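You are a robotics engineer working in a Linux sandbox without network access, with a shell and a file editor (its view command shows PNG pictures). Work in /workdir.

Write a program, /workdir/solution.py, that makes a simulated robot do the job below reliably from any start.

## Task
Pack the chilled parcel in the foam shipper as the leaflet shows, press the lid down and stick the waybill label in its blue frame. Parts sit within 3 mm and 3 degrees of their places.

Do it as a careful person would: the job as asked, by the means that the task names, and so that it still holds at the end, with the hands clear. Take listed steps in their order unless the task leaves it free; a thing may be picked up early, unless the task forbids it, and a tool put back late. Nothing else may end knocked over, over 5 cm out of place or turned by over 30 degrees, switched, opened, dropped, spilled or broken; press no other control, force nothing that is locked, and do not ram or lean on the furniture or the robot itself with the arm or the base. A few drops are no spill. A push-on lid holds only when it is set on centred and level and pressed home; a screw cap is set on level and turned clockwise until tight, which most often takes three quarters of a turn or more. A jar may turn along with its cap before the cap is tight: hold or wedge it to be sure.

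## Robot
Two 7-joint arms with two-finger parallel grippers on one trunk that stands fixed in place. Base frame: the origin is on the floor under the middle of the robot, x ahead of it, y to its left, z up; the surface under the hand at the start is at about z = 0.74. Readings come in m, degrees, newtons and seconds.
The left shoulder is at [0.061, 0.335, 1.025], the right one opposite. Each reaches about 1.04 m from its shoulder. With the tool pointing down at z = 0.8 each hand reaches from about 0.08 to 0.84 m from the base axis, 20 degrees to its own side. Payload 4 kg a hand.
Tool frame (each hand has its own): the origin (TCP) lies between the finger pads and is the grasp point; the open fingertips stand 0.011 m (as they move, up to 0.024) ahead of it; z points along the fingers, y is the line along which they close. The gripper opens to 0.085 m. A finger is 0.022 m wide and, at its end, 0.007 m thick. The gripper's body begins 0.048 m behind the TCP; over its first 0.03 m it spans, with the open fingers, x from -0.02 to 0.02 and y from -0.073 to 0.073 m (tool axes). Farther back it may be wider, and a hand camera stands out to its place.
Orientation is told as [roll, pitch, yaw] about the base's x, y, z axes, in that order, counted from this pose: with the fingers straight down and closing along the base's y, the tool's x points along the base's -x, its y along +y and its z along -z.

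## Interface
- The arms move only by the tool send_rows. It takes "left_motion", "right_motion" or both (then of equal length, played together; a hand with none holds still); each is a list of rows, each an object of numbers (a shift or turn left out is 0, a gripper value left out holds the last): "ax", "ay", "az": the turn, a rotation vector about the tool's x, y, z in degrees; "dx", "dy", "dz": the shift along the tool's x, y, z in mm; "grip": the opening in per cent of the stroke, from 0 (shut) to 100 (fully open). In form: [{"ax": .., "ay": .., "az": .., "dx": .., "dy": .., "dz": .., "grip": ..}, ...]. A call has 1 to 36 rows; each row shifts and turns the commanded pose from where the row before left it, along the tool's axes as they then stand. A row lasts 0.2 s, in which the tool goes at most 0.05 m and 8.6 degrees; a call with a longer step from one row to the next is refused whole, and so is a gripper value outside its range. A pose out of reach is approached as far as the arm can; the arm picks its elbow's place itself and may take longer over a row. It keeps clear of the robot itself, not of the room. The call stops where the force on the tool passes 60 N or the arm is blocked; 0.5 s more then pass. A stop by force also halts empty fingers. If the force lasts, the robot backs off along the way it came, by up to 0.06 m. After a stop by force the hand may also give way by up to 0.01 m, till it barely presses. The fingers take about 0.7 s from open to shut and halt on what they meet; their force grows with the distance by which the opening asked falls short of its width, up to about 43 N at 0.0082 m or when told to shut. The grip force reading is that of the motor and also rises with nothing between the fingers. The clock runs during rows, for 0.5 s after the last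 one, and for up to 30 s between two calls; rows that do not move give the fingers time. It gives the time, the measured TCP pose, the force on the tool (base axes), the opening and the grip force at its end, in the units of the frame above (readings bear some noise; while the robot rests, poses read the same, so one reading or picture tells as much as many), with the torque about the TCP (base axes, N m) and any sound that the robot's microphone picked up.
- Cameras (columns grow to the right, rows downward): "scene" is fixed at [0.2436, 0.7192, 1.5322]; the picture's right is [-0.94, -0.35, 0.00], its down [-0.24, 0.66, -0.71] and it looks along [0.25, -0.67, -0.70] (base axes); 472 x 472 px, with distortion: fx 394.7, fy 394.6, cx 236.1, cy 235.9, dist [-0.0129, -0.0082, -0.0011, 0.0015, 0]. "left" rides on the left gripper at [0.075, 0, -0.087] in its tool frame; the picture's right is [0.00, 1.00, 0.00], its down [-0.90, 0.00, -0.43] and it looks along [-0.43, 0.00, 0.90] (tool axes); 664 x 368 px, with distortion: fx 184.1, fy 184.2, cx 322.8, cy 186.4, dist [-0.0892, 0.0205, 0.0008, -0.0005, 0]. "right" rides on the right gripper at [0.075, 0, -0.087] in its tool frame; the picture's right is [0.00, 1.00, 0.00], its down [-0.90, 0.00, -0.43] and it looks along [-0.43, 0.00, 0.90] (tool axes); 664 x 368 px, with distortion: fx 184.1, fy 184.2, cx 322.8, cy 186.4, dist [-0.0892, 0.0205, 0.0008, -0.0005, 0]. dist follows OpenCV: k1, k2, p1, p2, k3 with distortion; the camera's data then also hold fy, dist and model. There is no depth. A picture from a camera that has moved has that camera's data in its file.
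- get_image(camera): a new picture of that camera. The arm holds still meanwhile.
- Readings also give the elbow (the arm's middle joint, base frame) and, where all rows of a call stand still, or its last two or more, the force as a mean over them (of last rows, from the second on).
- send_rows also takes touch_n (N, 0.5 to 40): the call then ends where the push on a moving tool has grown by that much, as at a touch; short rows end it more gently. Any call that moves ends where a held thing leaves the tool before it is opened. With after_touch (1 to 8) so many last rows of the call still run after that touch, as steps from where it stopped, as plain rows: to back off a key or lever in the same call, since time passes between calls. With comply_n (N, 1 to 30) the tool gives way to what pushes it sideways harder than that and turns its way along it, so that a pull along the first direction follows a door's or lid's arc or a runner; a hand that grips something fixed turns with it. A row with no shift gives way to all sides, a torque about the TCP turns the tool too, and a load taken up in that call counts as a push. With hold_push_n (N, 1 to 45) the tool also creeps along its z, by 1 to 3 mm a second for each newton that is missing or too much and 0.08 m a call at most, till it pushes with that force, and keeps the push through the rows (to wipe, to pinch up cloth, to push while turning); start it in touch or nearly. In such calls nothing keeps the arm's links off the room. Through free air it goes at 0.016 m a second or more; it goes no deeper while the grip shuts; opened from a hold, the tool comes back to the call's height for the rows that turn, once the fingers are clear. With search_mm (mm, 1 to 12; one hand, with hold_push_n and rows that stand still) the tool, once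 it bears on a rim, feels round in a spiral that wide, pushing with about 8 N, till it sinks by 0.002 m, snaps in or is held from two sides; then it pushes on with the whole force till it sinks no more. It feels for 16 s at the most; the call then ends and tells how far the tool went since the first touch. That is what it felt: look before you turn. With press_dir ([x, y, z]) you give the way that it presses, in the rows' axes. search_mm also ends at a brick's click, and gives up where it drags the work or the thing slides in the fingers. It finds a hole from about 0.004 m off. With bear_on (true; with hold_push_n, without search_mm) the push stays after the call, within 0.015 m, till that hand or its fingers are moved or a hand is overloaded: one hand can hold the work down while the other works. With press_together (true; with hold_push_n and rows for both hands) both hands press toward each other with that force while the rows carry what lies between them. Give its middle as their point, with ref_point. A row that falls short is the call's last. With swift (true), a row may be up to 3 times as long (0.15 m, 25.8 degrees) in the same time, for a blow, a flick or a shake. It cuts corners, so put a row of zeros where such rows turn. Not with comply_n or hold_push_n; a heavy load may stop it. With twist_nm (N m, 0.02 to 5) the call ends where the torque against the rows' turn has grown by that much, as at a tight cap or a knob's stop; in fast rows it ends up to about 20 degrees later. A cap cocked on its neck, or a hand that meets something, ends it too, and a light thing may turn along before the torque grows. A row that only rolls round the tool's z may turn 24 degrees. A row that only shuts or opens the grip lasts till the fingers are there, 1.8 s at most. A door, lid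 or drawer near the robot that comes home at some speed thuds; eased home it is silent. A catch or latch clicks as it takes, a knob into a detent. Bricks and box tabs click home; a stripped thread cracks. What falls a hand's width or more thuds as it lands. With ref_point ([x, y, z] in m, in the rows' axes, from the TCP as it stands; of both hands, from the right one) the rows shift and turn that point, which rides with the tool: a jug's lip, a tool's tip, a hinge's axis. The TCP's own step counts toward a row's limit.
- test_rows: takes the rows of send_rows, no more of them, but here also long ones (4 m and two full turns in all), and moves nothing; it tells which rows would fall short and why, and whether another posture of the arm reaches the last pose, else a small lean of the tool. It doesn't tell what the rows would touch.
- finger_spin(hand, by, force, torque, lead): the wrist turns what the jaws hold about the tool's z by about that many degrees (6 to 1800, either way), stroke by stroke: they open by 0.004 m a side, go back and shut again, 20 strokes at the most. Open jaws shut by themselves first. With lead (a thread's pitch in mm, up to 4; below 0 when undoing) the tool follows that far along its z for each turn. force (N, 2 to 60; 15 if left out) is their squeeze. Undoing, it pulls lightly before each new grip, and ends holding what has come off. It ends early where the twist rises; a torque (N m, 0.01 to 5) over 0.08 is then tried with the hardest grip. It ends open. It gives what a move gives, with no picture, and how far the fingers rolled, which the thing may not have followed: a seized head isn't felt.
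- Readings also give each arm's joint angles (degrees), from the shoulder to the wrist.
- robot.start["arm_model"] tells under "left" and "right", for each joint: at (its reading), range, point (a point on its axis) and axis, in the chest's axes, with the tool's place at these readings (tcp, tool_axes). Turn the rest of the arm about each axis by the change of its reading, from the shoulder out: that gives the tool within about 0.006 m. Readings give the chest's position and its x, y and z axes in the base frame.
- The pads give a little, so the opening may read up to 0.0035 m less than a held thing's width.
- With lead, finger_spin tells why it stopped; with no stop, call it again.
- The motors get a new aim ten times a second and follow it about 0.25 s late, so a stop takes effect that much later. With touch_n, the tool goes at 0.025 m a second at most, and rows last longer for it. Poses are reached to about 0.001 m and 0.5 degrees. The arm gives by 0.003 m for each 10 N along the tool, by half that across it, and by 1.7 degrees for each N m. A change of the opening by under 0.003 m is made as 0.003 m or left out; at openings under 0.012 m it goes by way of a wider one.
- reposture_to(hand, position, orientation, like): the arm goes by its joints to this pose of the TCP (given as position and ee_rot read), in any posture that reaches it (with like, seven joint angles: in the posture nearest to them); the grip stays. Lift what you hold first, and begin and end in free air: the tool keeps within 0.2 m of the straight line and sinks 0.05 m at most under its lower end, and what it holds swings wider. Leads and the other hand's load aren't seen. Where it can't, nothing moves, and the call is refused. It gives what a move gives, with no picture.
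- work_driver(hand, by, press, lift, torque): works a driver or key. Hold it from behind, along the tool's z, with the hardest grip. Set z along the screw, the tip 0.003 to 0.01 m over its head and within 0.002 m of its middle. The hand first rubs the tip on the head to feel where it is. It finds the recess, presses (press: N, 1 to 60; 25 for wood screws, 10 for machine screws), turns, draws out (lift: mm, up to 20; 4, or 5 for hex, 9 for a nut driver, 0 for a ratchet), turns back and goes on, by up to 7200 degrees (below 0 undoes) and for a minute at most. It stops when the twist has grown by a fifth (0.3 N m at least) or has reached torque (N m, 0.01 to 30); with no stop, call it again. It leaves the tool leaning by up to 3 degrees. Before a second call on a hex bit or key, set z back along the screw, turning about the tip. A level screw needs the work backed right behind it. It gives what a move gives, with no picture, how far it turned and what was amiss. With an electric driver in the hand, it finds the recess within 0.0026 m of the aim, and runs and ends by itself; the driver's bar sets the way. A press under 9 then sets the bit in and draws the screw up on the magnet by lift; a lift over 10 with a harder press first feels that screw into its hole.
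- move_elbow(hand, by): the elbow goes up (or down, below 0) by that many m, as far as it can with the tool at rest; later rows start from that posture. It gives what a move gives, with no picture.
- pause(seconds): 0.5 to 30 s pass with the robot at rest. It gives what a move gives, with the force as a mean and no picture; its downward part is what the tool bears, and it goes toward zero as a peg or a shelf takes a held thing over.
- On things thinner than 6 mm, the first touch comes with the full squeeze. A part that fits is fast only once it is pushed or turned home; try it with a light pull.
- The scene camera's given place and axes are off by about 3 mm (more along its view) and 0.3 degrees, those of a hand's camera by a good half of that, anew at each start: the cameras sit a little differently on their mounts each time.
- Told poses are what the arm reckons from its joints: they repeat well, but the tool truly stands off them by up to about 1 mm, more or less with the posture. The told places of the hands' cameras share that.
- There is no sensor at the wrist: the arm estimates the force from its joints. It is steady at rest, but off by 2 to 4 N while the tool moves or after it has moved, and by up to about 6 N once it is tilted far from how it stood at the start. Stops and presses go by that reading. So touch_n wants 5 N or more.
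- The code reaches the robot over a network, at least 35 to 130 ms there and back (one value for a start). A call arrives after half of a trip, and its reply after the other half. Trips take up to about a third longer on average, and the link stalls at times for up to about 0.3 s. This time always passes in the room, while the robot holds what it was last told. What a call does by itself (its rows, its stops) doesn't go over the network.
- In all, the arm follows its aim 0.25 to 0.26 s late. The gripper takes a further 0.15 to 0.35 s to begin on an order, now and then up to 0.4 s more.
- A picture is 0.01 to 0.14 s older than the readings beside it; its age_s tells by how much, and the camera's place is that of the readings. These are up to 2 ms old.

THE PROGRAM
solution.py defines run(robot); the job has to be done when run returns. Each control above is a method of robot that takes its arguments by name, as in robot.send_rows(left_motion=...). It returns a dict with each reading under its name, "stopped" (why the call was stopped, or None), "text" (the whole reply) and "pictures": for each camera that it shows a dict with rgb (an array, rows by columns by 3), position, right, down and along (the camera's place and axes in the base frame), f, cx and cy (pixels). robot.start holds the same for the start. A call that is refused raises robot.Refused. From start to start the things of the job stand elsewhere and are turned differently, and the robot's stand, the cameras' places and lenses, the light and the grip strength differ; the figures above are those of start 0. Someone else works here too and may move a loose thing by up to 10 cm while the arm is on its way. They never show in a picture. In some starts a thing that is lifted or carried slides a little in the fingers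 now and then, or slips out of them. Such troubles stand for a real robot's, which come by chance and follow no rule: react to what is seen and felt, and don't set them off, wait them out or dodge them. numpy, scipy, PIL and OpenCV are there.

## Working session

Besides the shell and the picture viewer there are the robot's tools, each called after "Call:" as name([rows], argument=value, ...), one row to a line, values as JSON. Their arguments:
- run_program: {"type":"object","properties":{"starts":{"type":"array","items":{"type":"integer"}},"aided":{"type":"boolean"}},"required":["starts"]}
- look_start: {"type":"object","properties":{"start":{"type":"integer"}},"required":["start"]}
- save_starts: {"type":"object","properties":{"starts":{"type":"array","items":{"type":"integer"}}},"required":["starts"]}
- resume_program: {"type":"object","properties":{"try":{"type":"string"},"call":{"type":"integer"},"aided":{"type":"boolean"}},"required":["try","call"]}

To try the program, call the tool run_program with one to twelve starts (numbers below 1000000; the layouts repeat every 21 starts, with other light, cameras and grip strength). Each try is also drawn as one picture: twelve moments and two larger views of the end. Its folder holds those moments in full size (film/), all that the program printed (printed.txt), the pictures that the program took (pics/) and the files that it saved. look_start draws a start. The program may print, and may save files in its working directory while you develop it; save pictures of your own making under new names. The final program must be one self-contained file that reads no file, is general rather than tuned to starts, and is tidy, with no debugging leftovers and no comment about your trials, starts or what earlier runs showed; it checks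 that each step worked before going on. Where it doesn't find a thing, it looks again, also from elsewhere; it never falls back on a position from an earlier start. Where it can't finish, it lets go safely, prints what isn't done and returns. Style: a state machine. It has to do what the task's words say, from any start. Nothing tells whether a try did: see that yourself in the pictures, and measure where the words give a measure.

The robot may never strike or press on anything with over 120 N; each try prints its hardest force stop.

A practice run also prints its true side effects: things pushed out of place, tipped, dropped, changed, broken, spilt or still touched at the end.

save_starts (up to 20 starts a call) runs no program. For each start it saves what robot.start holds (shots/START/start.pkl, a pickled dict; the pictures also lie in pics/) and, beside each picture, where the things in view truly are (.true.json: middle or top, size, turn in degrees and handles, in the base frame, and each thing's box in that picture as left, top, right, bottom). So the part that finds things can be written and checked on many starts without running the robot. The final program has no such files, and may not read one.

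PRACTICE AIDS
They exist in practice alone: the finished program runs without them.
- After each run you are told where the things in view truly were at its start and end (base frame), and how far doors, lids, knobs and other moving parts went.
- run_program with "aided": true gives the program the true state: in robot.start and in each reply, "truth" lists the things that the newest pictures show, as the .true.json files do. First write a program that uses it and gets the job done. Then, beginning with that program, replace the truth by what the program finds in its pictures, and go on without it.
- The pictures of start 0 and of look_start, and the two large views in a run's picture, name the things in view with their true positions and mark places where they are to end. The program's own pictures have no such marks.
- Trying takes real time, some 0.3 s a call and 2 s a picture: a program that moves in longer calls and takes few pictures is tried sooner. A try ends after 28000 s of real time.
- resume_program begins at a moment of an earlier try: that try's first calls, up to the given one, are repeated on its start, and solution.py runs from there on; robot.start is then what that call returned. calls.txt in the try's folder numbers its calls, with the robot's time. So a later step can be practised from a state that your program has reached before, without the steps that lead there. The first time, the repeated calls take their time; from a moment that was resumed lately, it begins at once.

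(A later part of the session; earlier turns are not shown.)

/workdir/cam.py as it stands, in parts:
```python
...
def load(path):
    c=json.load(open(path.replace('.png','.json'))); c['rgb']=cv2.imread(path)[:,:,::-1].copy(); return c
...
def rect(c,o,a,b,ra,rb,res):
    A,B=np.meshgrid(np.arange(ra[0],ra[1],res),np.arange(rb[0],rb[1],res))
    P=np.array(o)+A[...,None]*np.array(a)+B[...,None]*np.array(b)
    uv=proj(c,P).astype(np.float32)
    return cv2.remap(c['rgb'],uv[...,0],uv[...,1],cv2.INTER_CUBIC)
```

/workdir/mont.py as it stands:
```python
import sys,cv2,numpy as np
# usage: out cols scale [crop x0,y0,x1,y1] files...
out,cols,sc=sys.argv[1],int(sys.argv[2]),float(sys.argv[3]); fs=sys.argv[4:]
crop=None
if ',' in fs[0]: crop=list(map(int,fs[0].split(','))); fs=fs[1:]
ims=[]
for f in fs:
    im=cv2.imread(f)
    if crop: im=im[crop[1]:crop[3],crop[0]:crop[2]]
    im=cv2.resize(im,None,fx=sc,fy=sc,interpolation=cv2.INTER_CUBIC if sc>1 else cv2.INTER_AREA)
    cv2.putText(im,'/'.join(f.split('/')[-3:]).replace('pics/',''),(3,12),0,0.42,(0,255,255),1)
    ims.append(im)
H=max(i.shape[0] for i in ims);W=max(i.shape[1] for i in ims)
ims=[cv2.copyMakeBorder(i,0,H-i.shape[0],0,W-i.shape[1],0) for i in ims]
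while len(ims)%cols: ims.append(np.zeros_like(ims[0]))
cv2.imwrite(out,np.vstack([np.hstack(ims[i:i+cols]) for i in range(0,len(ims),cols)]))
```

View /workdir/v/a.png

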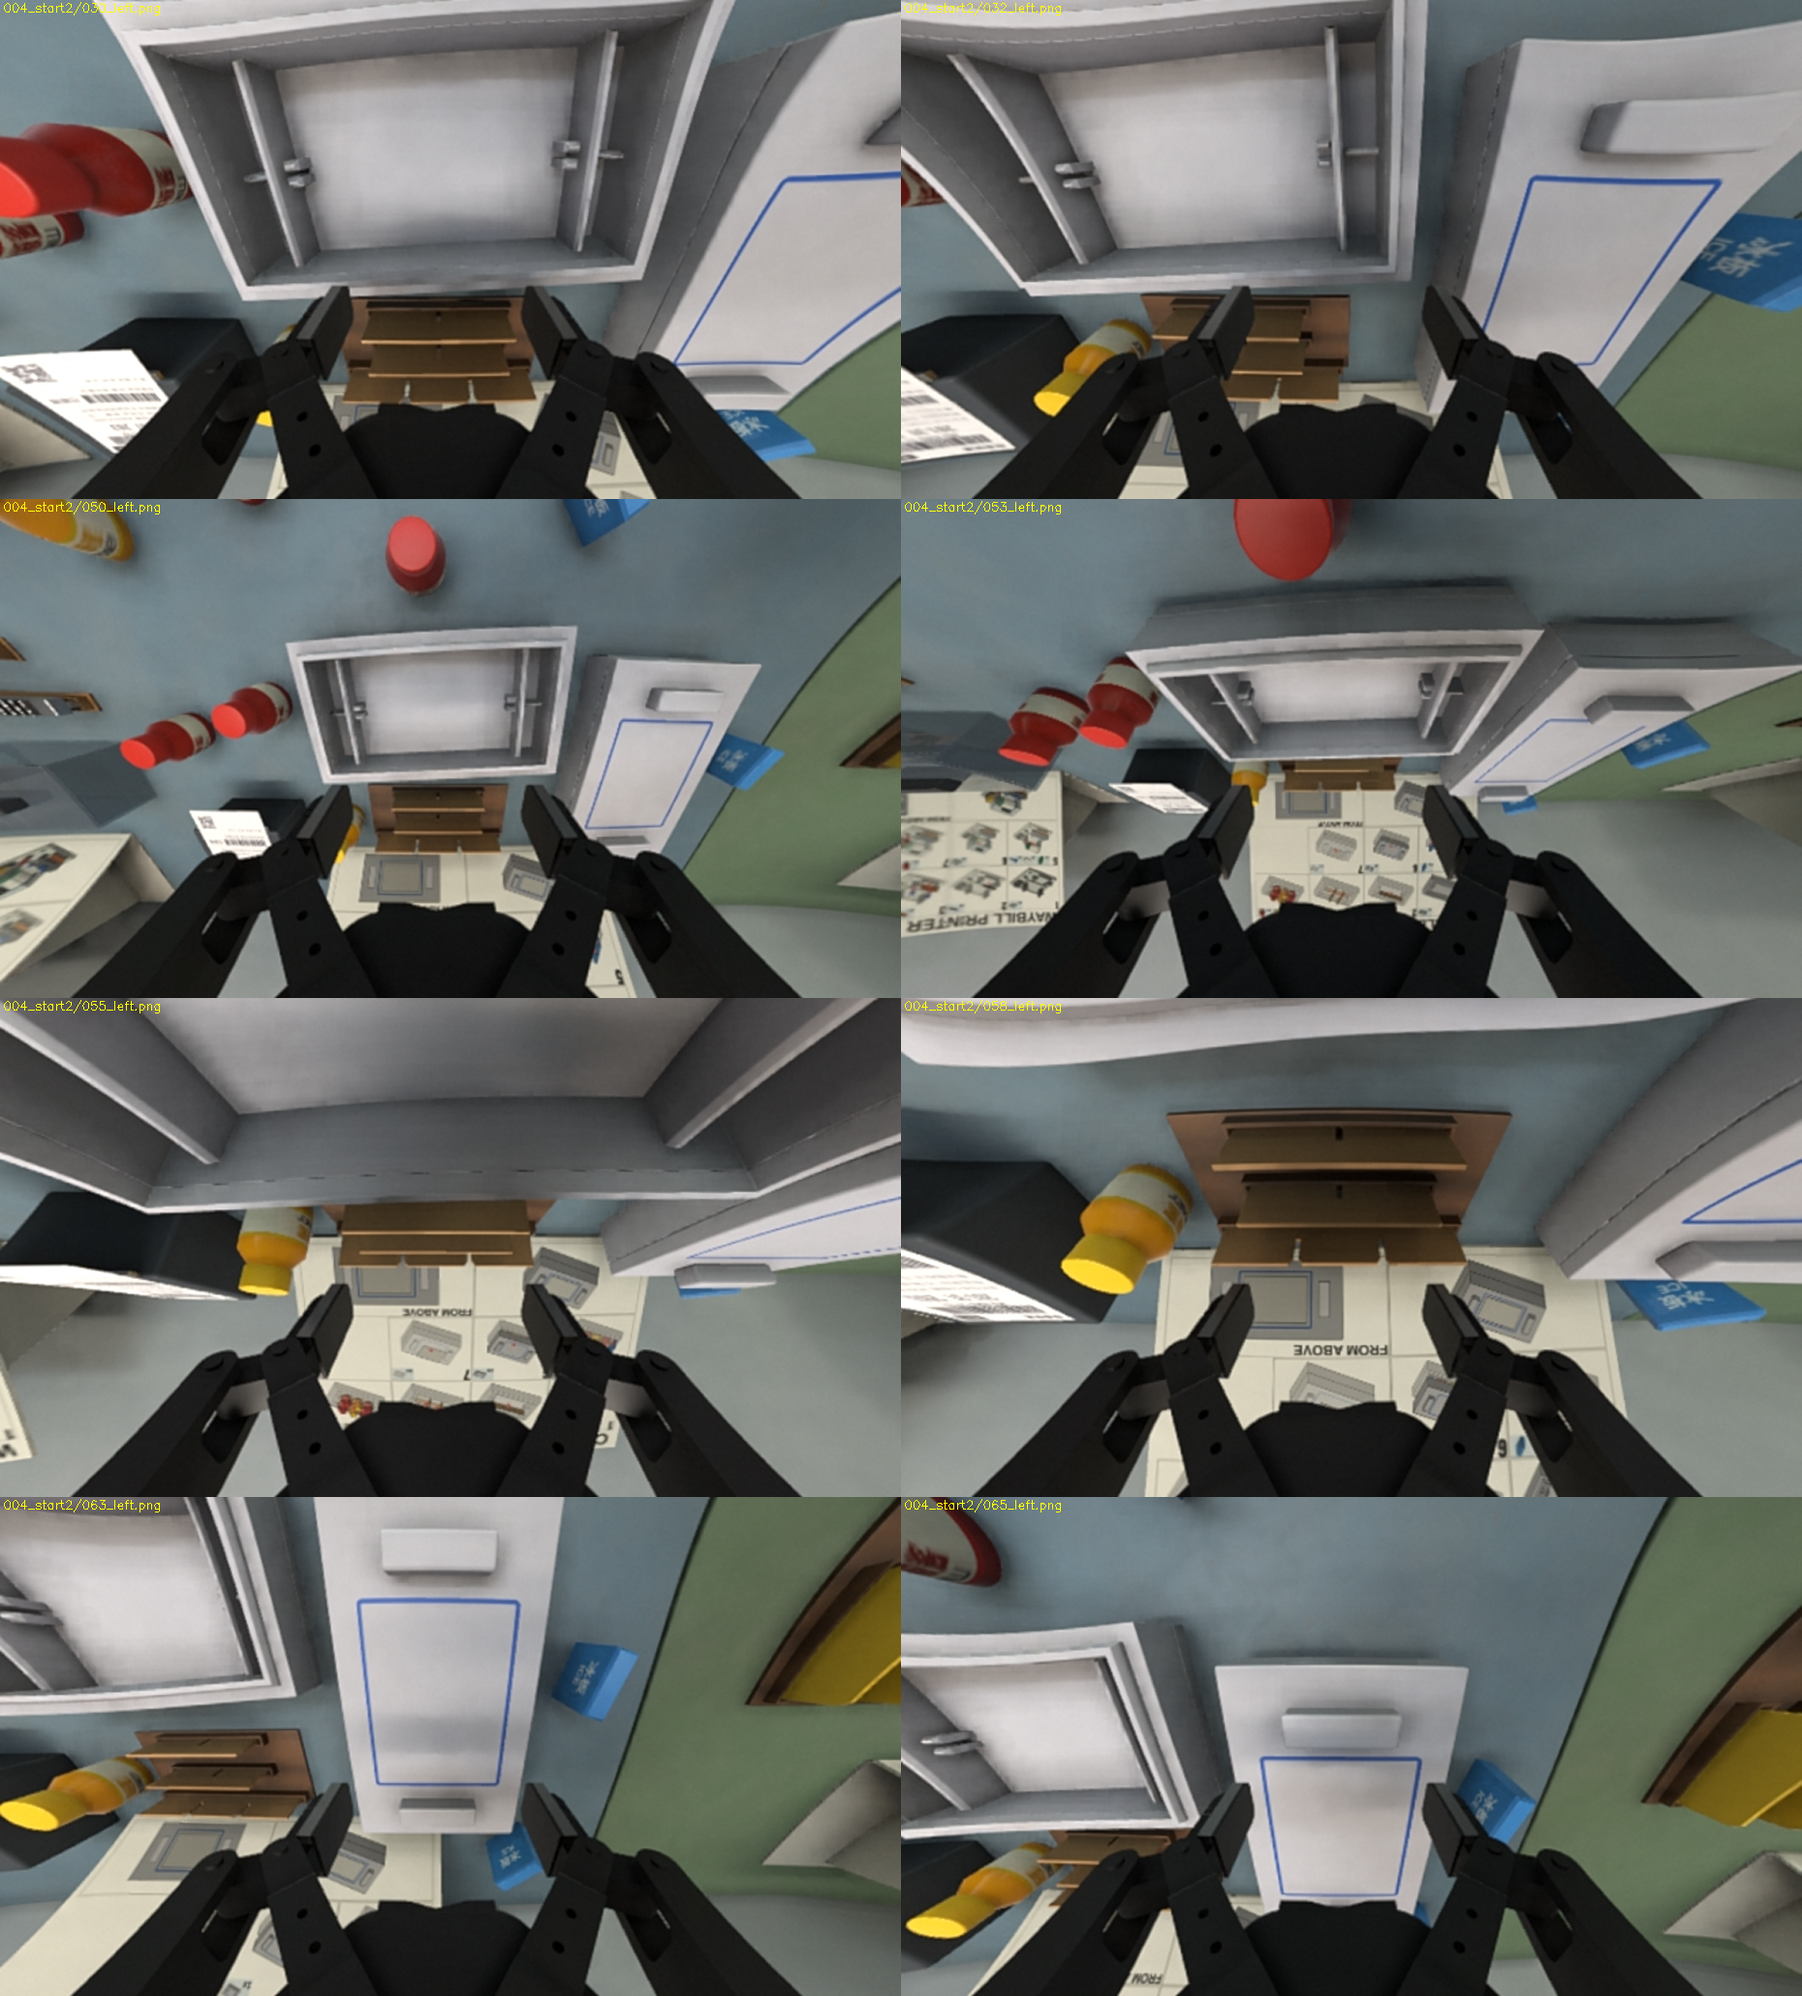

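```bash
cd /workdir && P=runs/004_start2/pics; python3 mont.py v/a.png 3 2.2 190,20,470,260 $P/086_right.png $P/088_right.png $P/090_right.png $P/095_right.png $P/079_left.png $P/082_left.png $P/100_right.png $P/102_right.png $P/067_left.png
```

```text
(no output)
```

View /workdir/v/a.png

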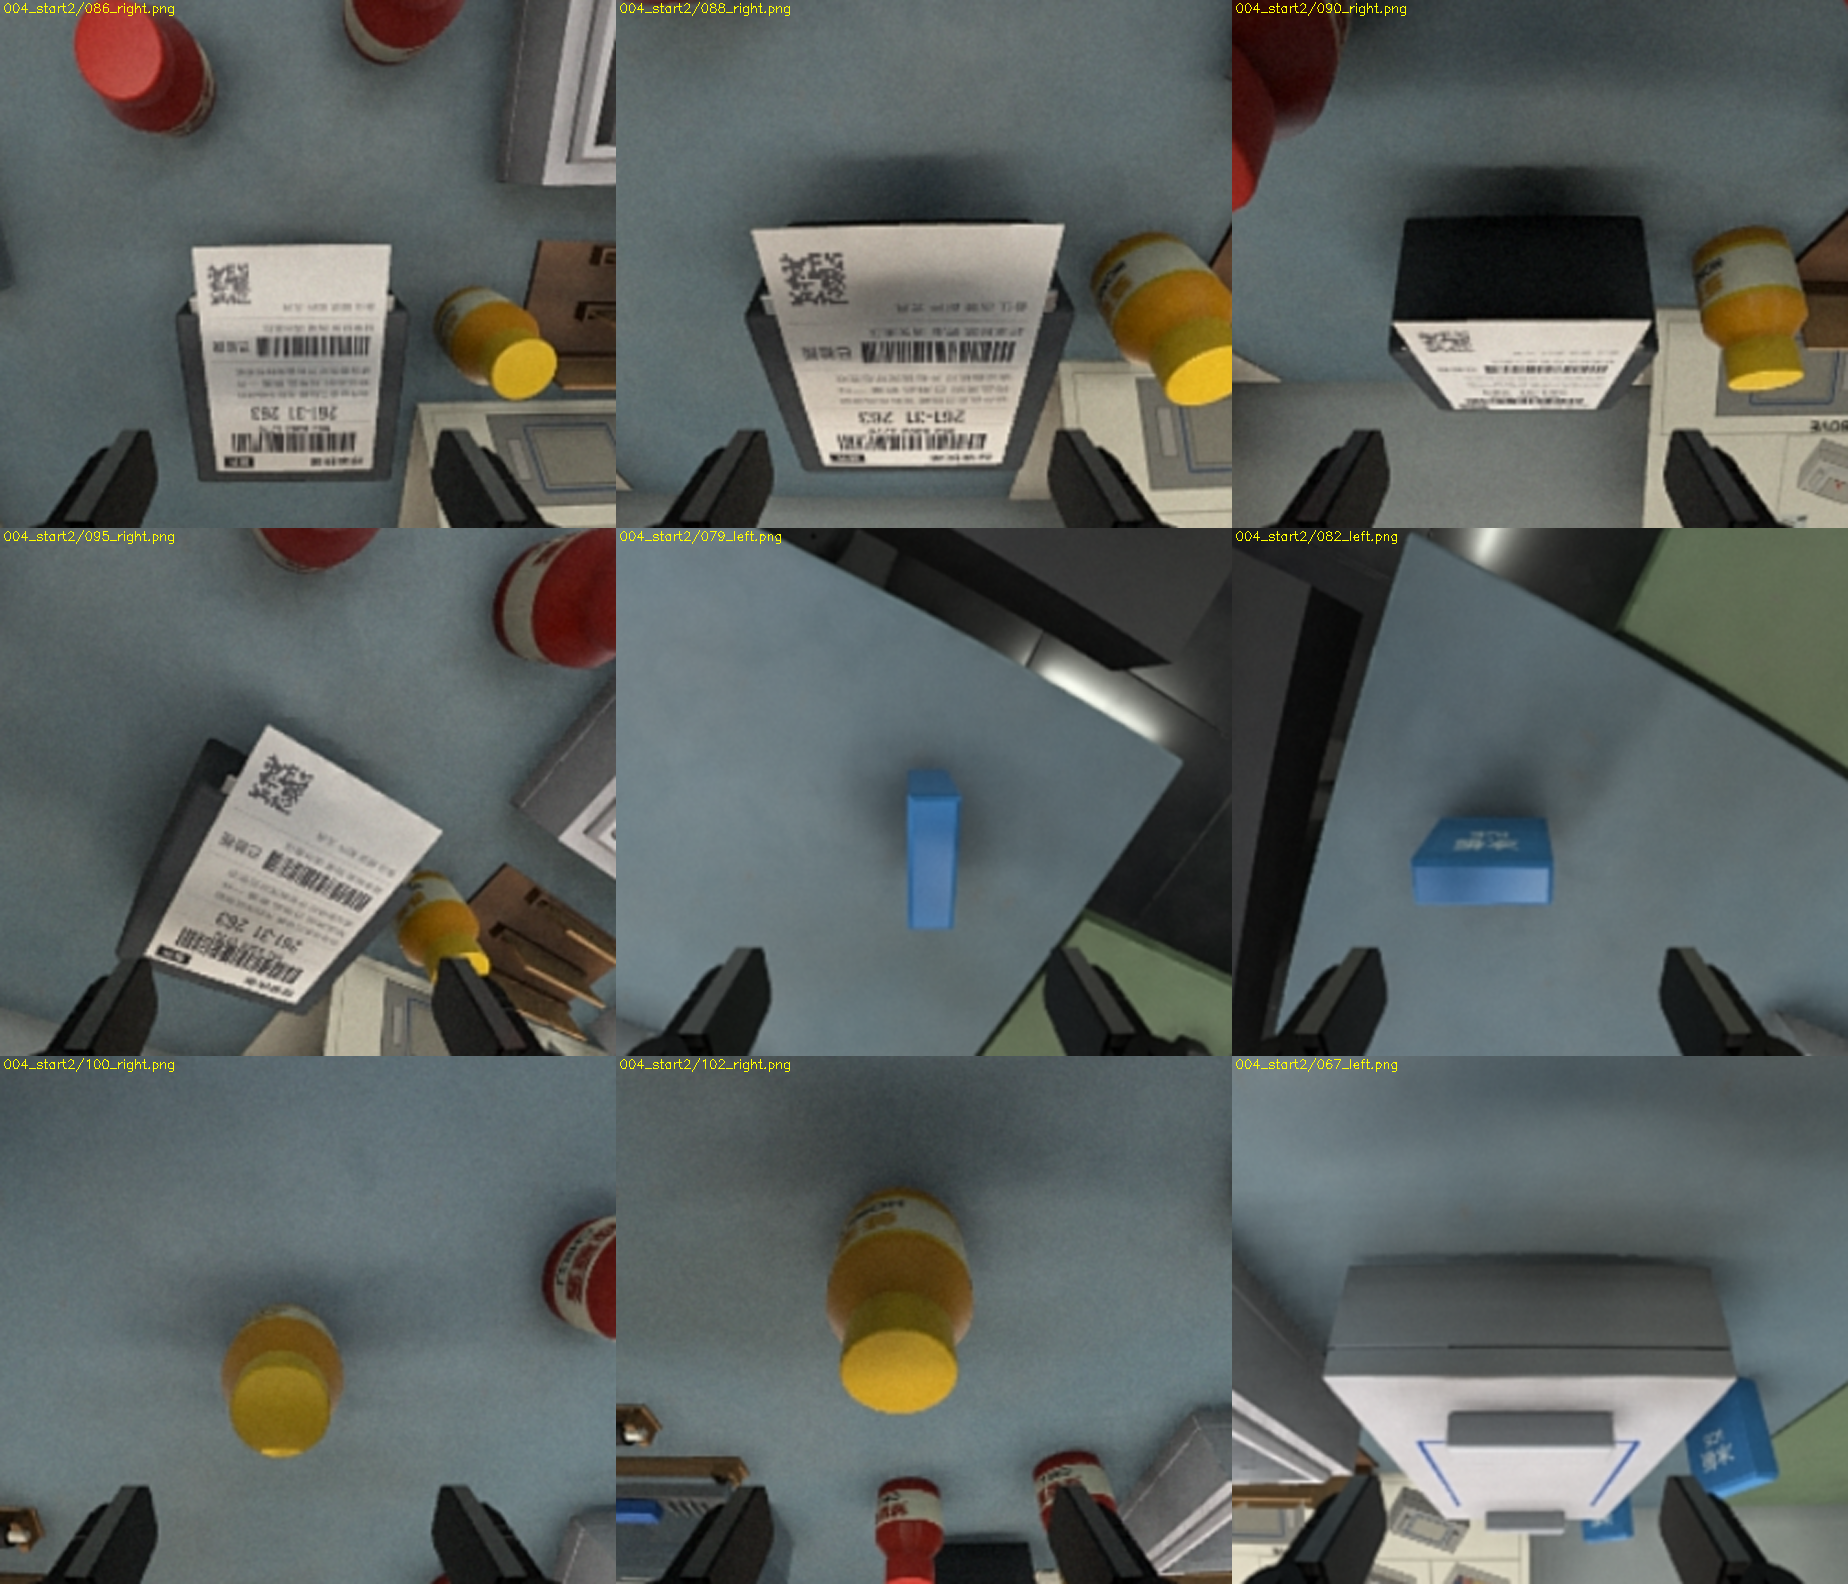

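```bash
cd /workdir && cat > rv.py <<'E'
from cam import *
def grid(im,ra,rb,res,step=0.01):
    im=im.copy()
    for a in np.arange(np.ceil(ra[0]/step)*step,ra[1],step):
        u=int(round((a-ra[0])/res)); cv2.line(im,(u,0),(u,8),(255,255,0),1); cv2.putText(im,'%d'%round(a*1000),(u-10,20),0,0.35,(255,255,0),1)
        for b in np.arange(np.ceil(rb[0]/step)*step,rb[1],step):
            cv2.circle(im,(u,int(round((b-rb[0])/res))),1,(255,0,0),-1)
    for b in np.arange(np.ceil(rb[0]/step)*step,rb[1],step):
        v=int(round((b-rb[0])/res)); cv2.putText(im,'%d'%round(b*1000),(0,v+4),0,0.35,(255,255,0),1)
    return im
def view(path,o,a,b,ra,rb,res): return grid(rect(load(path),o,a,b,ra,rb,res),ra,rb,res)
def save(n,im): cv2.imwrite(n,im[:,:,::-1])
E
python3 - <<'E'
from rv import *
P='runs/004_start2/pics/'
t=np.radians(-87); a=np.array([np.cos(t),np.sin(t),0]); b=np.array([-a[1],a[0],0])
im1=view(P+'030_left.png',[0.561,0.026,0.803],a,b,(-.145,.145),(-.085,.085),0.0002)
im2=view(P+'032_left.png',[0.561,0.026,0.785],a,b,(-.145,.0),(-.085,.085),0.0002)
im3=view(P+'034_left.png',[0.561,0.026,0.785],a,b,(0,.145),(-.085,.085),0.0002)
save('v/a.png',np.vstack([im1,np.hstack([im2,im3])[:,:im1.shape[1]]]))
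E
```

```text
(no output)
```

View /workdir/v/a.png

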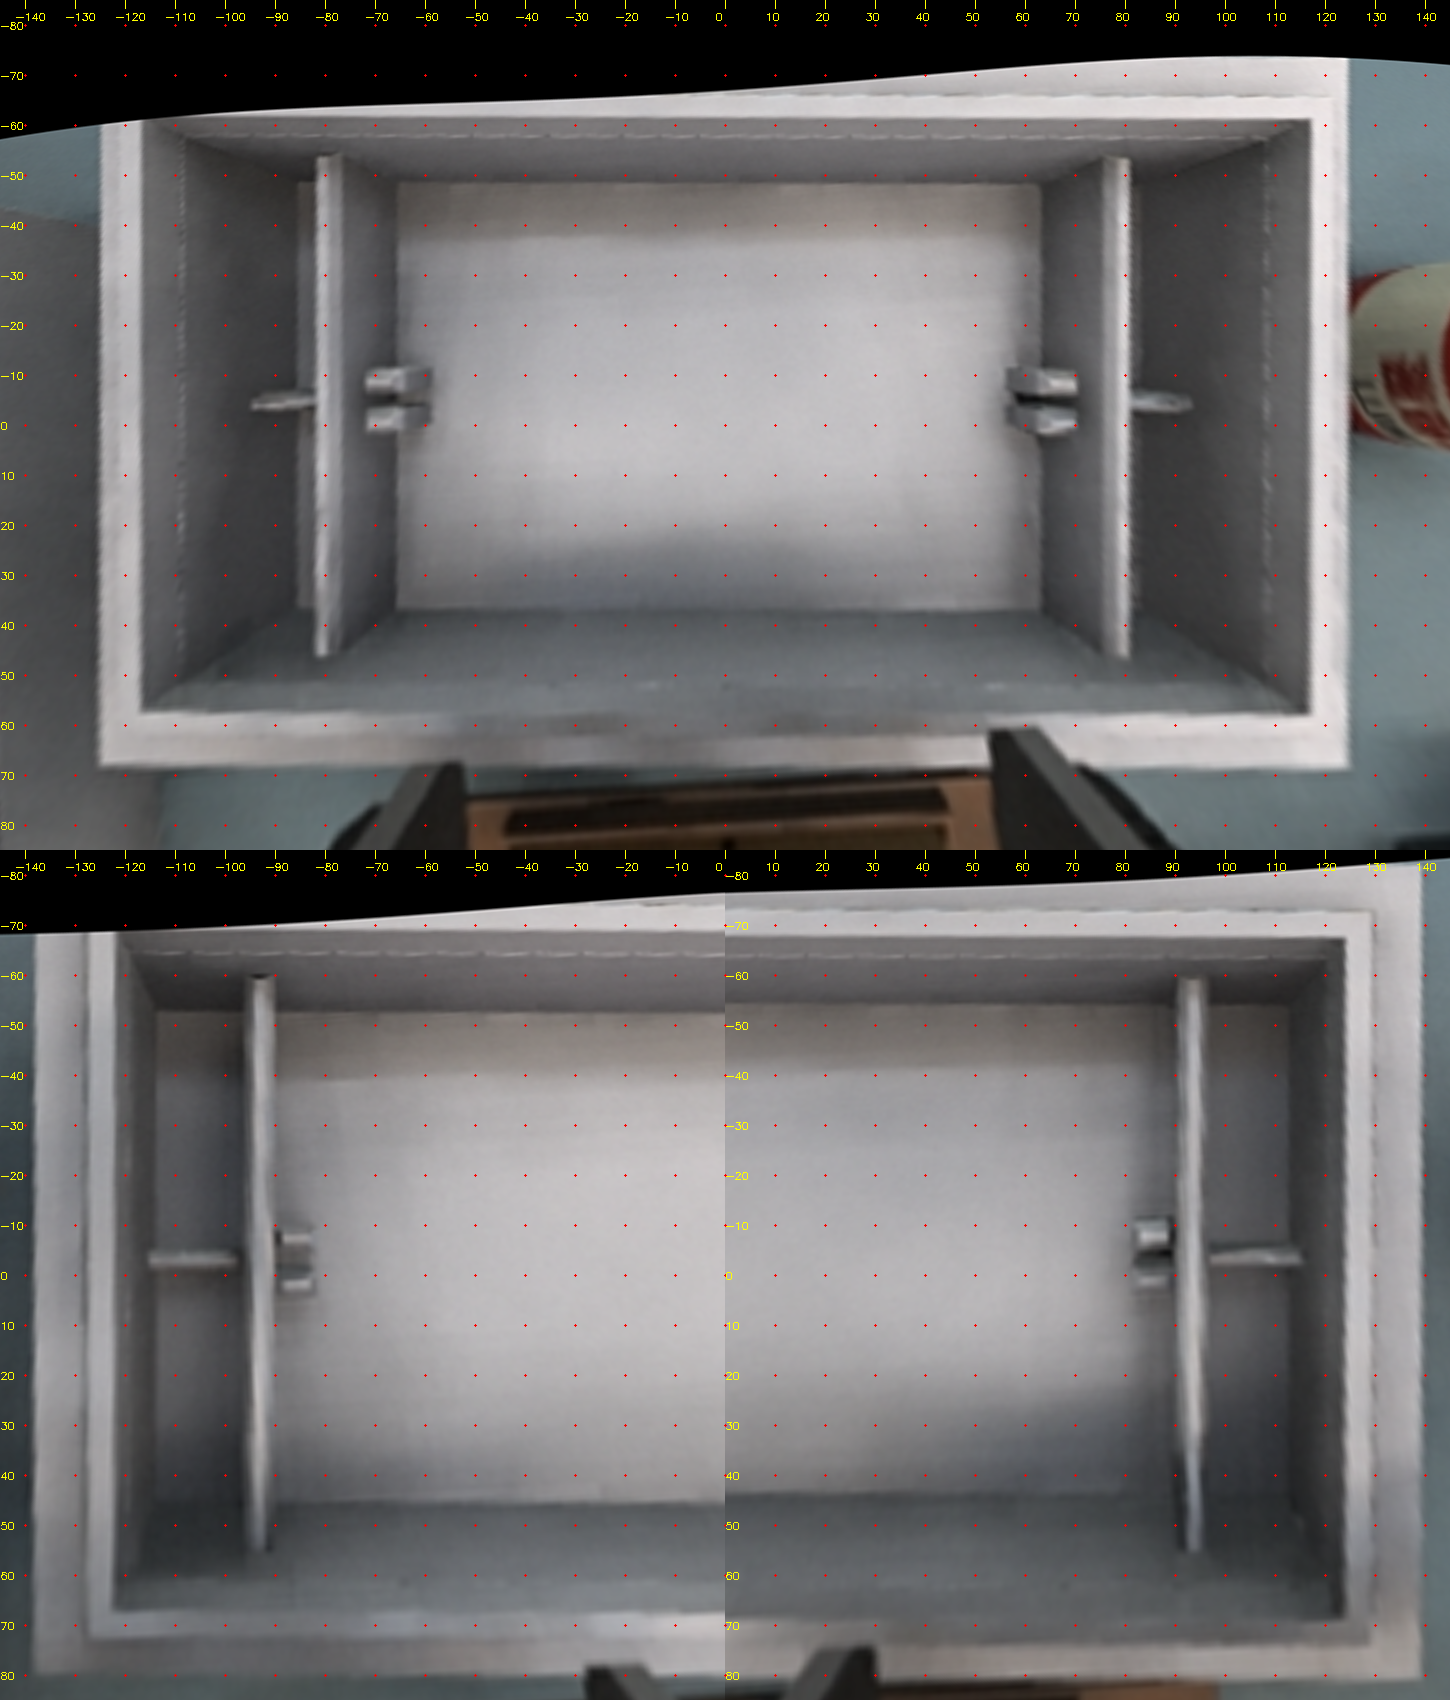

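```bash
cd /workdir && cat > kin0.py <<'E'
import pickle,numpy as np
from scipy.spatial.transform import Rotation as Rot
np.set_printoptions(precision=4,suppress=True,linewidth=150)
d=pickle.load(open('shots/2/start.pkl','rb'))
for side in ('left','right'):
    m=d['arm_model'][side]
    def fk(q):
        R=np.eye(3);t=np.zeros(3);pts=[];ax=[]
        for p,a,q0,qi in zip(m['point'],m['axis'],m['at'],q):
            p=np.array(p);a=np.array(a)/np.linalg.norm(a)
            pts.append(R@p+t);ax.append(R@a)
            r=Rot.from_rotvec(a*(qi-q0),degrees=True).as_matrix()
            t=t+R@(p-r@p);R=R@r
        return R@np.array(m['tcp'])+t,R@np.array(m['tool_axes']).T,np.array(pts),np.array(ax)
    p,R,pts,ax=fk(np.zeros(7)); print(side,p,'\n',R,'\n',np.hstack([pts,ax]))
    L=pickle.load(open('runs/004_start2/log.pkl','rb'))
    e=[fk(r[side+'_joint angles'])[0]+r['chest position']-r[side+'_position'] for tag,h,pp,r in L if h==side]
    print(np.abs(e).max(0))
E
python3 kin0.py; python3 mont.py v/a.png 3 3.2 170,0,370,170 shots/2/pics/000_scene.png shots/11/pics/000_scene.png shots/3/pics/000_scene.png; python3 mont.py v/b.png 3 3.2 80,60,280,260 shots/4/pics/000_scene.png shots/9/pics/000_scene.png shots/10/pics/000_scene.png; python3 -c "
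import cv2,numpy as np
cv2.imwrite('v/a.png',np.vstack([cv2.imread('v/a.png'),cv2.imread('v/b.png')]))"
```

```text
left [0.06   0.3285 1.0447] 
 [[-1.     -0.      0.0002]
 [ 0.     -1.     -0.0001]
 [ 0.0002 -0.0001  1.    ]] 
 [[ 0.06    0.33   -0.1284  0.      0.     -1.    ]
 [ 0.06    0.3354 -0.      0.0001  1.      0.    ]
 [ 0.06    0.3417  0.2104  0.     -0.      1.    ]
 [ 0.06    0.3354  0.4207  0.      1.      0.    ]
 [ 0.0599  0.329   0.6293  0.0001 -0.      1.    ]
 [ 0.06    0.3288  0.7352  0.      1.     -0.    ]
 [ 0.06    0.3286  0.9026  0.0002 -0.0001  1.    ]]
[0.0005 0.0007 0.0009]
right [ 0.0601 -0.3286  1.0446] 
 [[-1.      0.0001  0.0001]
 [-0.0001 -1.      0.    ]
 [ 0.0001  0.      1.    ]] 
 [[ 0.06   -0.33   -0.1284  0.      0.      1.    ]
 [ 0.06   -0.3354 -0.     -0.      1.      0.    ]
 [ 0.06   -0.3418  0.2104 -0.0001 -0.     -1.    ]
 [ 0.06   -0.3354  0.4207 -0.0001  1.     -0.    ]
 [ 0.06   -0.329   0.6292 -0.     -0.     -1.    ]
 [ 0.06   -0.3289  0.7351 -0.0002  1.      0.    ]
 [ 0.06   -0.3287  0.9025 -0.0001 -0.     -1.    ]]
[0.0004 0.0007 0.0009]
```

View /workdir/v/a.png

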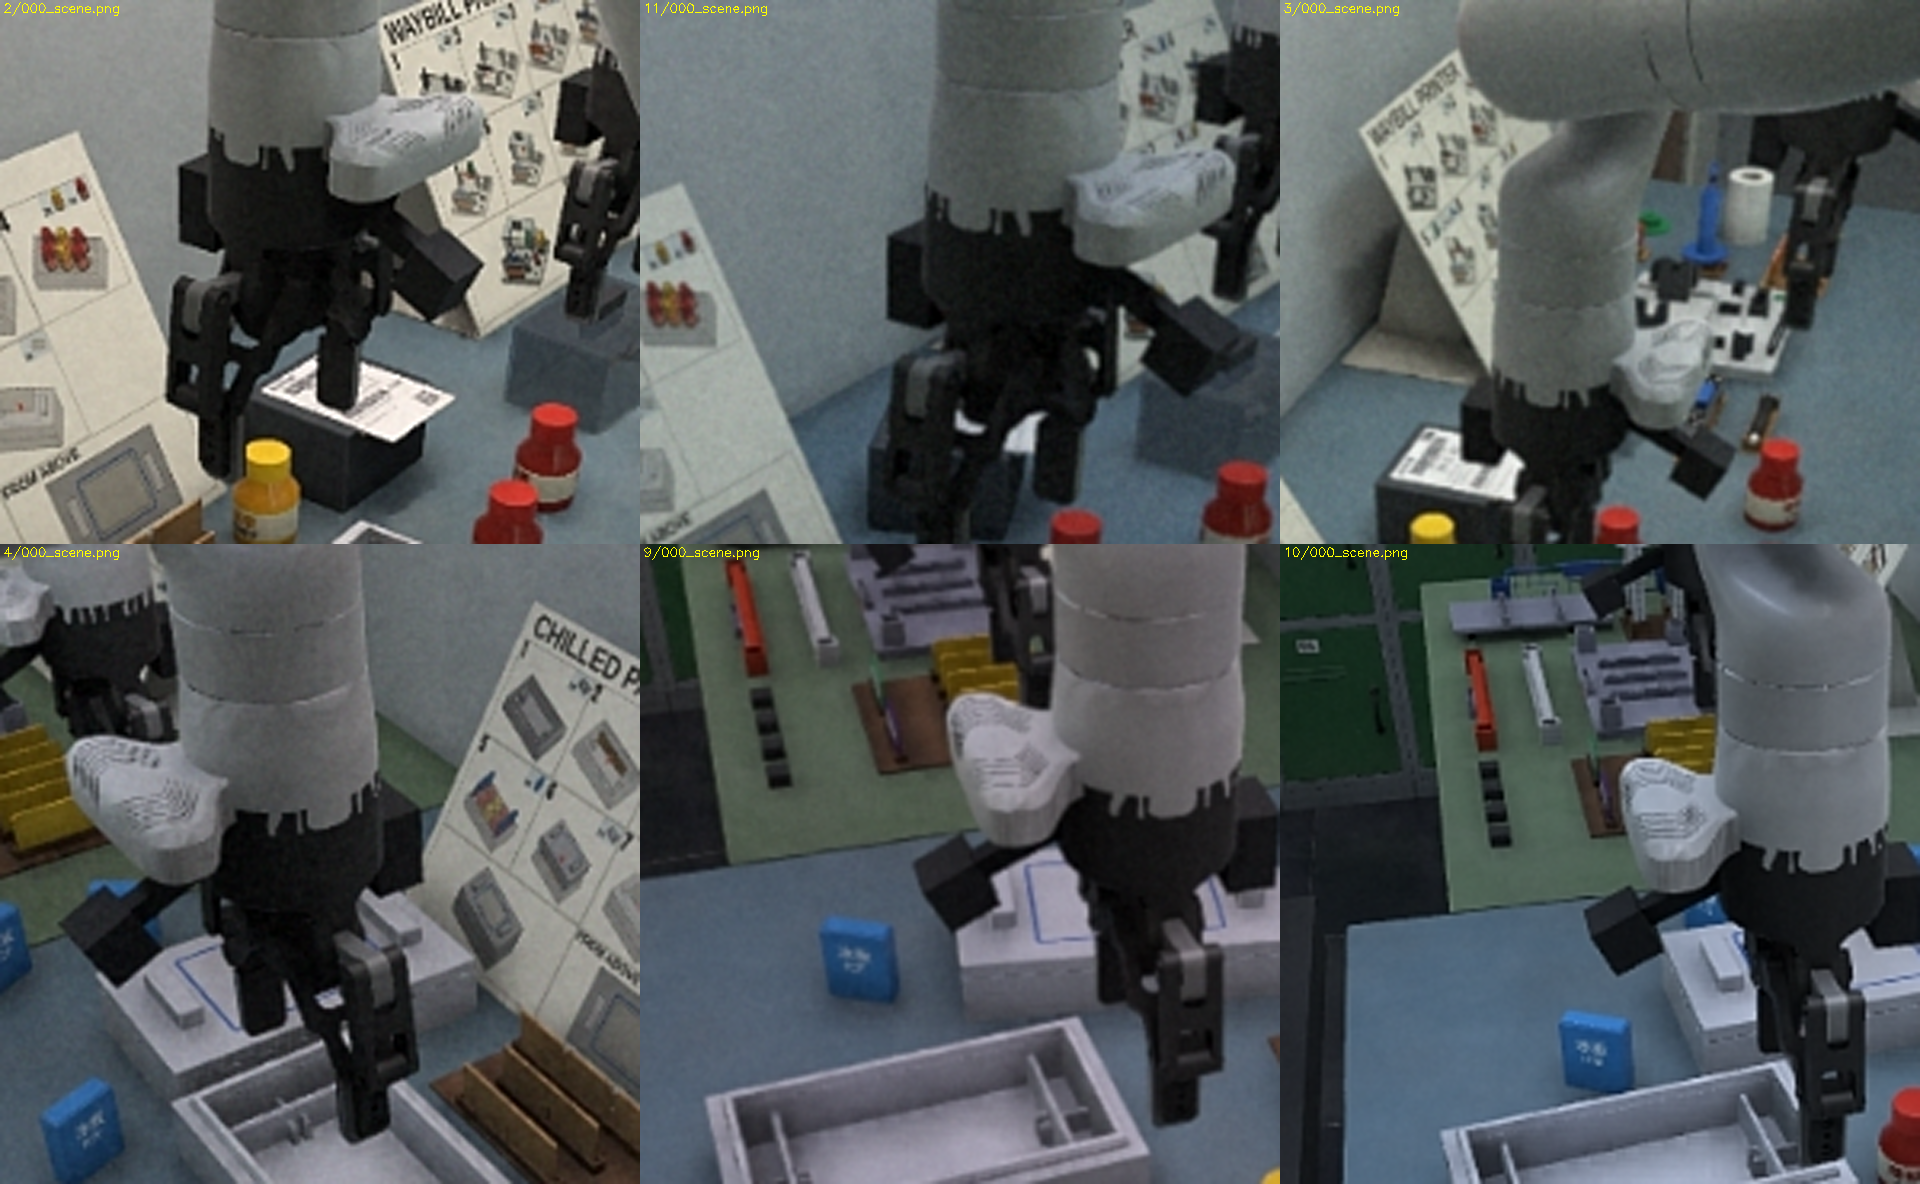

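```bash
cd /workdir && mkdir -p src && cat > src/p00_head.py <<'E'
"""Pack the chilled parcel: dividers, bottles, ice bricks, lid and waybill label."""
import cv2
import numpy as np
from scipy import ndimage
from scipy.spatial.transform import Rotation

UP = np.array([0.0, 0.0, 1.0])
HANDS = ("left", "right")
E
cat > src/p10_geom.py <<'E'


# ---------------------------------------------------------------- geometry

def unit(v):
    v = np.asarray(v, float)
    return v / np.linalg.norm(v, axis=-1, keepdims=True)


def turn(axis, degrees):
    """Rotation matrix of a turn about an axis."""
    return Rotation.from_rotvec(unit(axis) * degrees, degrees=True).as_matrix()


def turn_vector(R):
    """Rotation vector of a matrix, in degrees."""
    return Rotation.from_matrix(R).as_rotvec(degrees=True)


def heading(degrees):
    return np.array([np.cos(np.radians(degrees)), np.sin(np.radians(degrees)), 0.0])


def bearing(v):
    return float(np.degrees(np.arctan2(v[1], v[0])))


def wrap(degrees, period=360.0):
    return (degrees + period / 2) % period - period / 2


class Pose:
    """A rigid frame: its origin p and its axes, the columns of R."""

    def __init__(self, p=(0, 0, 0), R=None):
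        self.p = np.array(p, float)
        self.R = np.eye(3) if R is None else np.array(R, float)

    @staticmethod
    def flat(x, y, z, yaw):
        return Pose((x, y, z), turn(UP, yaw))

    def __matmul__(self, other):
        return Pose(self.p + self.R @ other.p, self.R @ other.R)

    def inv(self):
        return Pose(-self.R.T @ self.p, self.R.T)

    def at(self, points):
        """Own coordinates to outer ones."""
        return np.asarray(points, float) @ self.R.T + self.p

    def local(self, points):
        """Outer coordinates to own ones."""
        return (np.asarray(points, float) - self.p) @ self.R

    def moved(self, shift):
        return Pose(self.p + shift, self.R)

    def raised(self, height):
        return self.moved(UP * height)

    def at_height(self, z):
        return self.raised(z - self.p[2])

    def nudged(self, step):
        """Shifted by step[:3] and turned by step[3:] (radians) about its origin, in outer axes."""
        return Pose(self.p + step[:3], Rotation.from_rotvec(step[3:6]).as_matrix() @ self.R)

    def angle_to(self, other):
        return float(np.linalg.norm(turn_vector(self.R.T @ other.R)))

    @property
    def yaw(self):
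        return bearing(self.R[:, 0])

    @property
    def tilt(self):
        return float(np.degrees(np.arccos(np.clip(self.R[2, 2], -1, 1))))


def hand_axes(camera_side, pitch=0.0, lean=0.0):
    """Tool axes: fingers down with the camera toward the bearing camera_side, then swung toward the
    camera's side by pitch (about the closing line) and toward the tool's y by lean."""
    x = heading(camera_side)
    R = np.column_stack([x, np.cross(-UP, x), -UP])
    return R @ turn((0, 1, 0), pitch) @ turn((-1, 0, 0), lean)
E
cat > src/p20_kin.py <<'E'


# ---------------------------------------------------------------- arm kinematics

def spin_z(a):
    c, s, o = np.cos(a), np.sin(a), np.zeros_like(a)
    return np.stack([c, -s, o, s, c, o, o, o, o + 1], -1).reshape(a.shape + (3, 3))


def spin_y(a):
    c, s, o = np.cos(a), np.sin(a), np.zeros_like(a)
    return np.stack([c, o, s, o, o + 1, o, -s, o, c], -1).reshape(a.shape + (3, 3))


class Kinematics:
    """A shoulder-elbow-wrist model of one arm, taken from the arm model that the robot tells."""

    SWIVELS = np.radians(np.arange(-80.0, 81.0, 8.0))

    def __init__(self, model, chest):
        self.model, self.chest = model, chest
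        self.limits = np.array(model["range"], float)
        tool, points, axes = self.forward(np.zeros(7))
        self.shoulder = np.array([points[0][0], points[0][1], points[1][2]])
        self.upper = points[3][2] - points[1][2]
        self.fore = points[5][2] - points[3][2]
        self.hand = tool.p[2] - points[5][2]
        self.signs = np.sign(axes[:, 1] + axes[:, 2])
        self.flange = tool.R
        self.outward = np.sign(self.shoulder[1])

    def forward(self, q):
        """The tool's pose, and each joint's point and axis, at these joint angles."""
        m, link, points, axes = self.model, self.chest, [], []
        for point, axis, zero, angle in zip(m["point"], m["axis"], m["at"], q):
            points.append(link.at(point))
            axes.append(link.R @ unit(axis))
            R = turn(axis, angle - zero)
            link = link @ Pose(np.array(point) - R @ point, R)
        return link @ Pose(m["tcp"], np.array(m["tool_axes"]).T), np.array(points), np.array(axes)

    def stretch(self, pose):
        """Distance from the shoulder to the wrist."""
        return float(np.linalg.norm(pose.p - self.hand * pose.R[:, 2] - self.shoulder))

    def posture(self, pose, longest=0.722):
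        """The easiest joint angles for a pose and their cost, or (None, inf) if it is out of reach."""
        wrist = pose.p - self.hand * pose.R[:, 2] - self.shoulder
        d = np.linalg.norm(wrist)
        if not 0.275 < d < longest:
            return None, np.inf
        n = wrist / d
        top = unit(UP - n * n[2])
        side = np.cross(top, n) * self.outward
        along = (d * d + self.upper ** 2 - self.fore ** 2) / (2 * d)
        swivel = self.SWIVELS[:, None]
        elbow = n * along + np.sqrt(self.upper ** 2 - along ** 2) * (top * np.cos(swivel) + side * np.sin(swivel))
        a1, a2 = np.arctan2(elbow[:, 1], elbow[:, 0]), np.arccos(elbow[:, 2] / self.upper)
        R = spin_z(a1) @ spin_y(a2)
        fore = np.einsum("nji,nj->ni", R, (wrist - elbow) / self.fore)
        a3, a4 = np.arctan2(fore[:, 1], fore[:, 0]), np.arccos(np.clip(fore[:, 2], -1, 1))
        W = (R @ spin_z(a3) @ spin_y(a4)).transpose(0, 2, 1) @ pose.R @ self.flange.T
        a5, a6 = np.arctan2(W[:, 1, 2], W[:, 0, 2]), np.arccos(np.clip(W[:, 2, 2], -1, 1))
        a7 = np.arctan2(W[:, 2, 1], -W[:, 2, 0])
        both = [(a1, a2, a3, a4, a5, a6, a7), (a1, a2, a3, a4, a5 + np.pi, -a6, a7 + np.pi)]
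        q = wrap(np.degrees(np.vstack([np.stack(a, 1) for a in both]))) * self.signs
        room = np.minimum(q - self.limits[:, 0], self.limits[:, 1] - q)
        cost = (np.tile((np.degrees(self.SWIVELS) - 12) / 40, 2) ** 2 + (q[:, 4] / 100) ** 4 + (q[:, 6] / 140) ** 4
                + (np.clip(20 - np.abs(q[:, 5]), 0, None) / 20) ** 2
                + (np.clip(20 - room, 0, None) ** 2).sum(1) / 150 + (max(d - 0.68, 0) / 0.03) ** 2)
        cost[room.min(1) < 5] = np.inf
        best = int(np.argmin(cost))
        return (q[best], float(cost[best])) if np.isfinite(cost[best]) else (None, np.inf)
E
cat > dev/d_arm.py <<'E'

DOWN = np.diag([-1.0, 1.0, -1.0])
import pickle, time
class Dev:
    def __init__(s,robot):
        s.r=robot; s.last=robot.start; s.log=[]
        st=robot.start
        if 'arm_model' not in st: st=dict(st,arm_model=ARM_MODEL)
        ch=Pose(st['chest position'],np.array(st['chest axes']).T)
        s.k={h:Kinematics(st['arm_model'][h],ch) for h in HANDS}
        s.cmd={h:s.pose(h) for h in HANDS}
        s.truth=st.get('truth')
    def pose(s,h):
        return Pose(s.last[h+'_position'],Rotation.from_euler('xyz',s.last[h+'_ee_rot'],degrees=True).as_matrix()@DOWN)
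    def extra(s):
        return [l for l in s.last['text'].split('\n') if not any(l.startswith(k) for k in ('clock','left_','right_','chest','left joints','right joints'))]
    def rep(s,h,tag='',goal=None):
        L=s.last
        e='' if goal is None else 'err %s %.1f'%(np.round((s.pose(h).p-goal.p)*1000,1),s.pose(h).angle_to(goal))
        print('t%.1f'%L['clock'],tag,h,L[h+'_position'],e,'F',L[h+'_contact_force'],'T',L[h+'_ft_torque'],'w',L[h+'_gripper_width'],L[h+'_grasp_force'],'q',np.round(L[h+'_joint angles']).astype(int).tolist(),L['stopped'] or '',s.extra() or '')
    def rows(s,a,b,step=0.04,ang=8):
        rv=turn_vector(a.R.T@b.R)
        n=int(max(1,np.ceil(np.linalg.norm(b.p-a.p)/step),np.ceil(np.linalg.norm(rv)/ang)))
        out=[];R=a.R
        for i in range(n):
            d=R.T@(b.p-a.p)/n*1000
            out.append(dict(zip(('dx','dy','dz','ax','ay','az'),map(float,np.r_[d,rv/n]))))
            R=R@Rotation.from_rotvec(rv/n,degrees=True).as_matrix()
        return out
    def line(s,h,goal,step=0.04,ang=8,grip=None,tail=1,tag='',**kw):
        rows=s.rows(s.cmd[h],goal,step,ang)+[{}]*tail
        if grip is not None: rows[0]['grip']=float(grip/0.085*100)
        ok=True
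        for i in range(0,len(rows),36):
            s.last=s.r.send_rows(**{h+'_motion':rows[i:i+36]},**kw)
            if s.last['stopped'] or 'out of reach' in s.last['text']: ok=False;break
        s.cmd[h]=goal if ok and not ('hold_push_n' in kw or 'comply_n' in kw) else s.pose(h)
        s.rep(h,tag or 'line',goal)
        return ok
    def jump(s,h,goal,tag=''):
        q,c=s.k[h].posture(goal,0.733)
        if q is None: print('unreachable',h,goal.p,s.k[h].stretch(goal)); return False
        try:
            s.last=s.r.reposture_to(hand=h,position=goal.p.tolist(),orientation=Rotation.from_matrix(goal.R@DOWN).as_euler('xyz',degrees=True).tolist(),like=q.tolist())
        except s.r.Refused as e:
            print('refused',e); return False
        s.cmd[h]=goal
        print('   like',np.round(q).astype(int).tolist(),round(c,2))
        s.rep(h,tag or 'jump',goal); return True
    def grip(s,h,w):
        s.last=s.r.send_rows(**{h+'_motion':[{'grip':float(w/0.085*100)}]})
        s.rep(h,'grip')
    def pic(s,c,tag=''):
        r=s.r.get_image(camera=c)
        s.log.append((tag,c,r['pictures'][c],{k:v for k,v in s.last.items() if k!='pictures'},r.get('truth')))
        if r.get('truth'): s.truth=r['truth']
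        return r
    def things(s,name):
        return [t for t in s.truth if t['name']==name]
    def show(s,*names):
        for t in s.truth:
            if t['name'] in names: print('   truth',t['name'],t['centre'],'yaw',t['yaw'],'tilt',t['tilt'],t['foot_top_z'],t['size'])
    def save(s): pickle.dump(s.log,open('log.pkl','wb'))
E
python3 - <<'E'
import pickle
d=pickle.load(open('/workdir/shots/2/start.pkl','rb'))
open('/workdir/dev/d_model.py','w').write('\nARM_MODEL='+repr(d['arm_model'])+'\n')
E
cat > mk.sh <<'E'
#!/bin/bash
# experiment build: mk.sh dev/eN.py
cat src/p00_head.py src/p10_geom.py src/p20_kin.py dev/d_model.py dev/d_arm.py "$@" > solution.py
E
chmod +x mk.sh
cat > dev/e3.py <<'E'
def run(robot):
    x=Dev(robot)
    S=x.things('foam shipper')[0]; c=np.array(S['centre'])
    x.line('right',Pose([0.40,-0.50,1.05],hand_axes(180)))
    for h in HANDS:
        for side,pitch,z,off in [(180,0,0.95,-0.03),(90,0,0.95,-0.03),(0,0,0.95,-0.03),(270,0,0.95,-0.03),(270,0,0.86,-0.03),(0,0,0.86,-0.03),(90,0,0.86,-0.03),(180,0,0.86,-0.03),(90,15,0.85,0.05),(270,15,0.85,0.05),(0,20,0.88,0),(0,-20,0.88,-0.05),(0,0,1.05,0)]:
            g=Pose([*(c[:2]+off*heading(side)[:2]),z],hand_axes(side,pitch))
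            if z<0.9 and x.pose(h).p[2]<0.9: x.line(h,x.cmd[h].at_height(0.93))
            if z<0.9:
                if x.jump(h,g.at_height(0.93)): x.line(h,g)
            else: x.jump(h,g)
            x.pic(h,'ship')
        t=robot.test_rows(**{h+'_motion':[{'az':200},{'az':200}]}); print(t)
        x.jump(h,Pose([0.35,0.5 if h=='left' else -0.5,1.05],hand_axes(90 if h=='left' else 270)))
    x.save()
E
./mk.sh dev/e3.py; python3 - <<'E'
import sys; sys.path.insert(0,'/workdir')
from solution import *
d=pickle.load(open('/workdir/shots/2/start.pkl','rb'))
class Rb: start=d
x=Dev(Rb)
for h in HANDS:
    k=x.k[h]; print(k.shoulder,k.upper,k.fore,k.hand,k.signs)
    for side in (0,90,180,270):
        g=Pose([0.5,0.05,0.85],hand_axes(side,10)); t=time.time(); q,c=k.posture(g); t=time.time()-t
        f=k.forward(q)[0]; print(h,side,q.round(),round(c,2),(f.p-g.p).round(4),round(f.angle_to(g),2),round(t*1000,2))
E
```

```text
[0.06   0.33   1.0246] 0.4207257100341759 0.31444069827586807 0.3094999575703752 [-1.  1.  1.  1.  1.  1.  1.]
left 0 [ 27.  36. -13.  97.  21.  42. -53.] 0.03 [-0.0027  0.0003  0.0017] 0.01 0.43
left 90 [  37.   44.    0.   80.    9.   63. -132.] 0.87 [-0.0009 -0.001  -0.    ] 0.02 0.25
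left 180 [ 13.  49. -32.  76.  19.  69. 135.] 0.95 [-0.0045  0.0017  0.0051] 0.02 0.2
left 270 [ 12.  40. -25.  93.  10.  45.  53.] 0.03 [-0.0044  0.0007  0.0035] 0.01 0.19
[ 0.06   -0.33    1.0246] 0.42071831756198796 0.3143518680523132 0.30950001968665486 [ 1.  1. -1.  1. -1.  1. -1.]
right 0 [ 38.  43. -11.  82.  20.  50. -58.] 0.04 [-0.0022 -0.0003  0.0017] 0.01 0.19
right 90 [ 24.  45. -22.  81.  10.  50.  44.] 0.02 [-0.0034 -0.001   0.0035] 0.02 0.18
right 180 [ 25.  55. -29.  61.  17.  76. 130.] 0.84 [-0.0032 -0.0017  0.0051] 0.02 0.17
right 270 [  45.   52.   -0.   62.    7.   73. -137.] 1.01 [-0.001   0.001  -0.0001] 0.02 0.17
```

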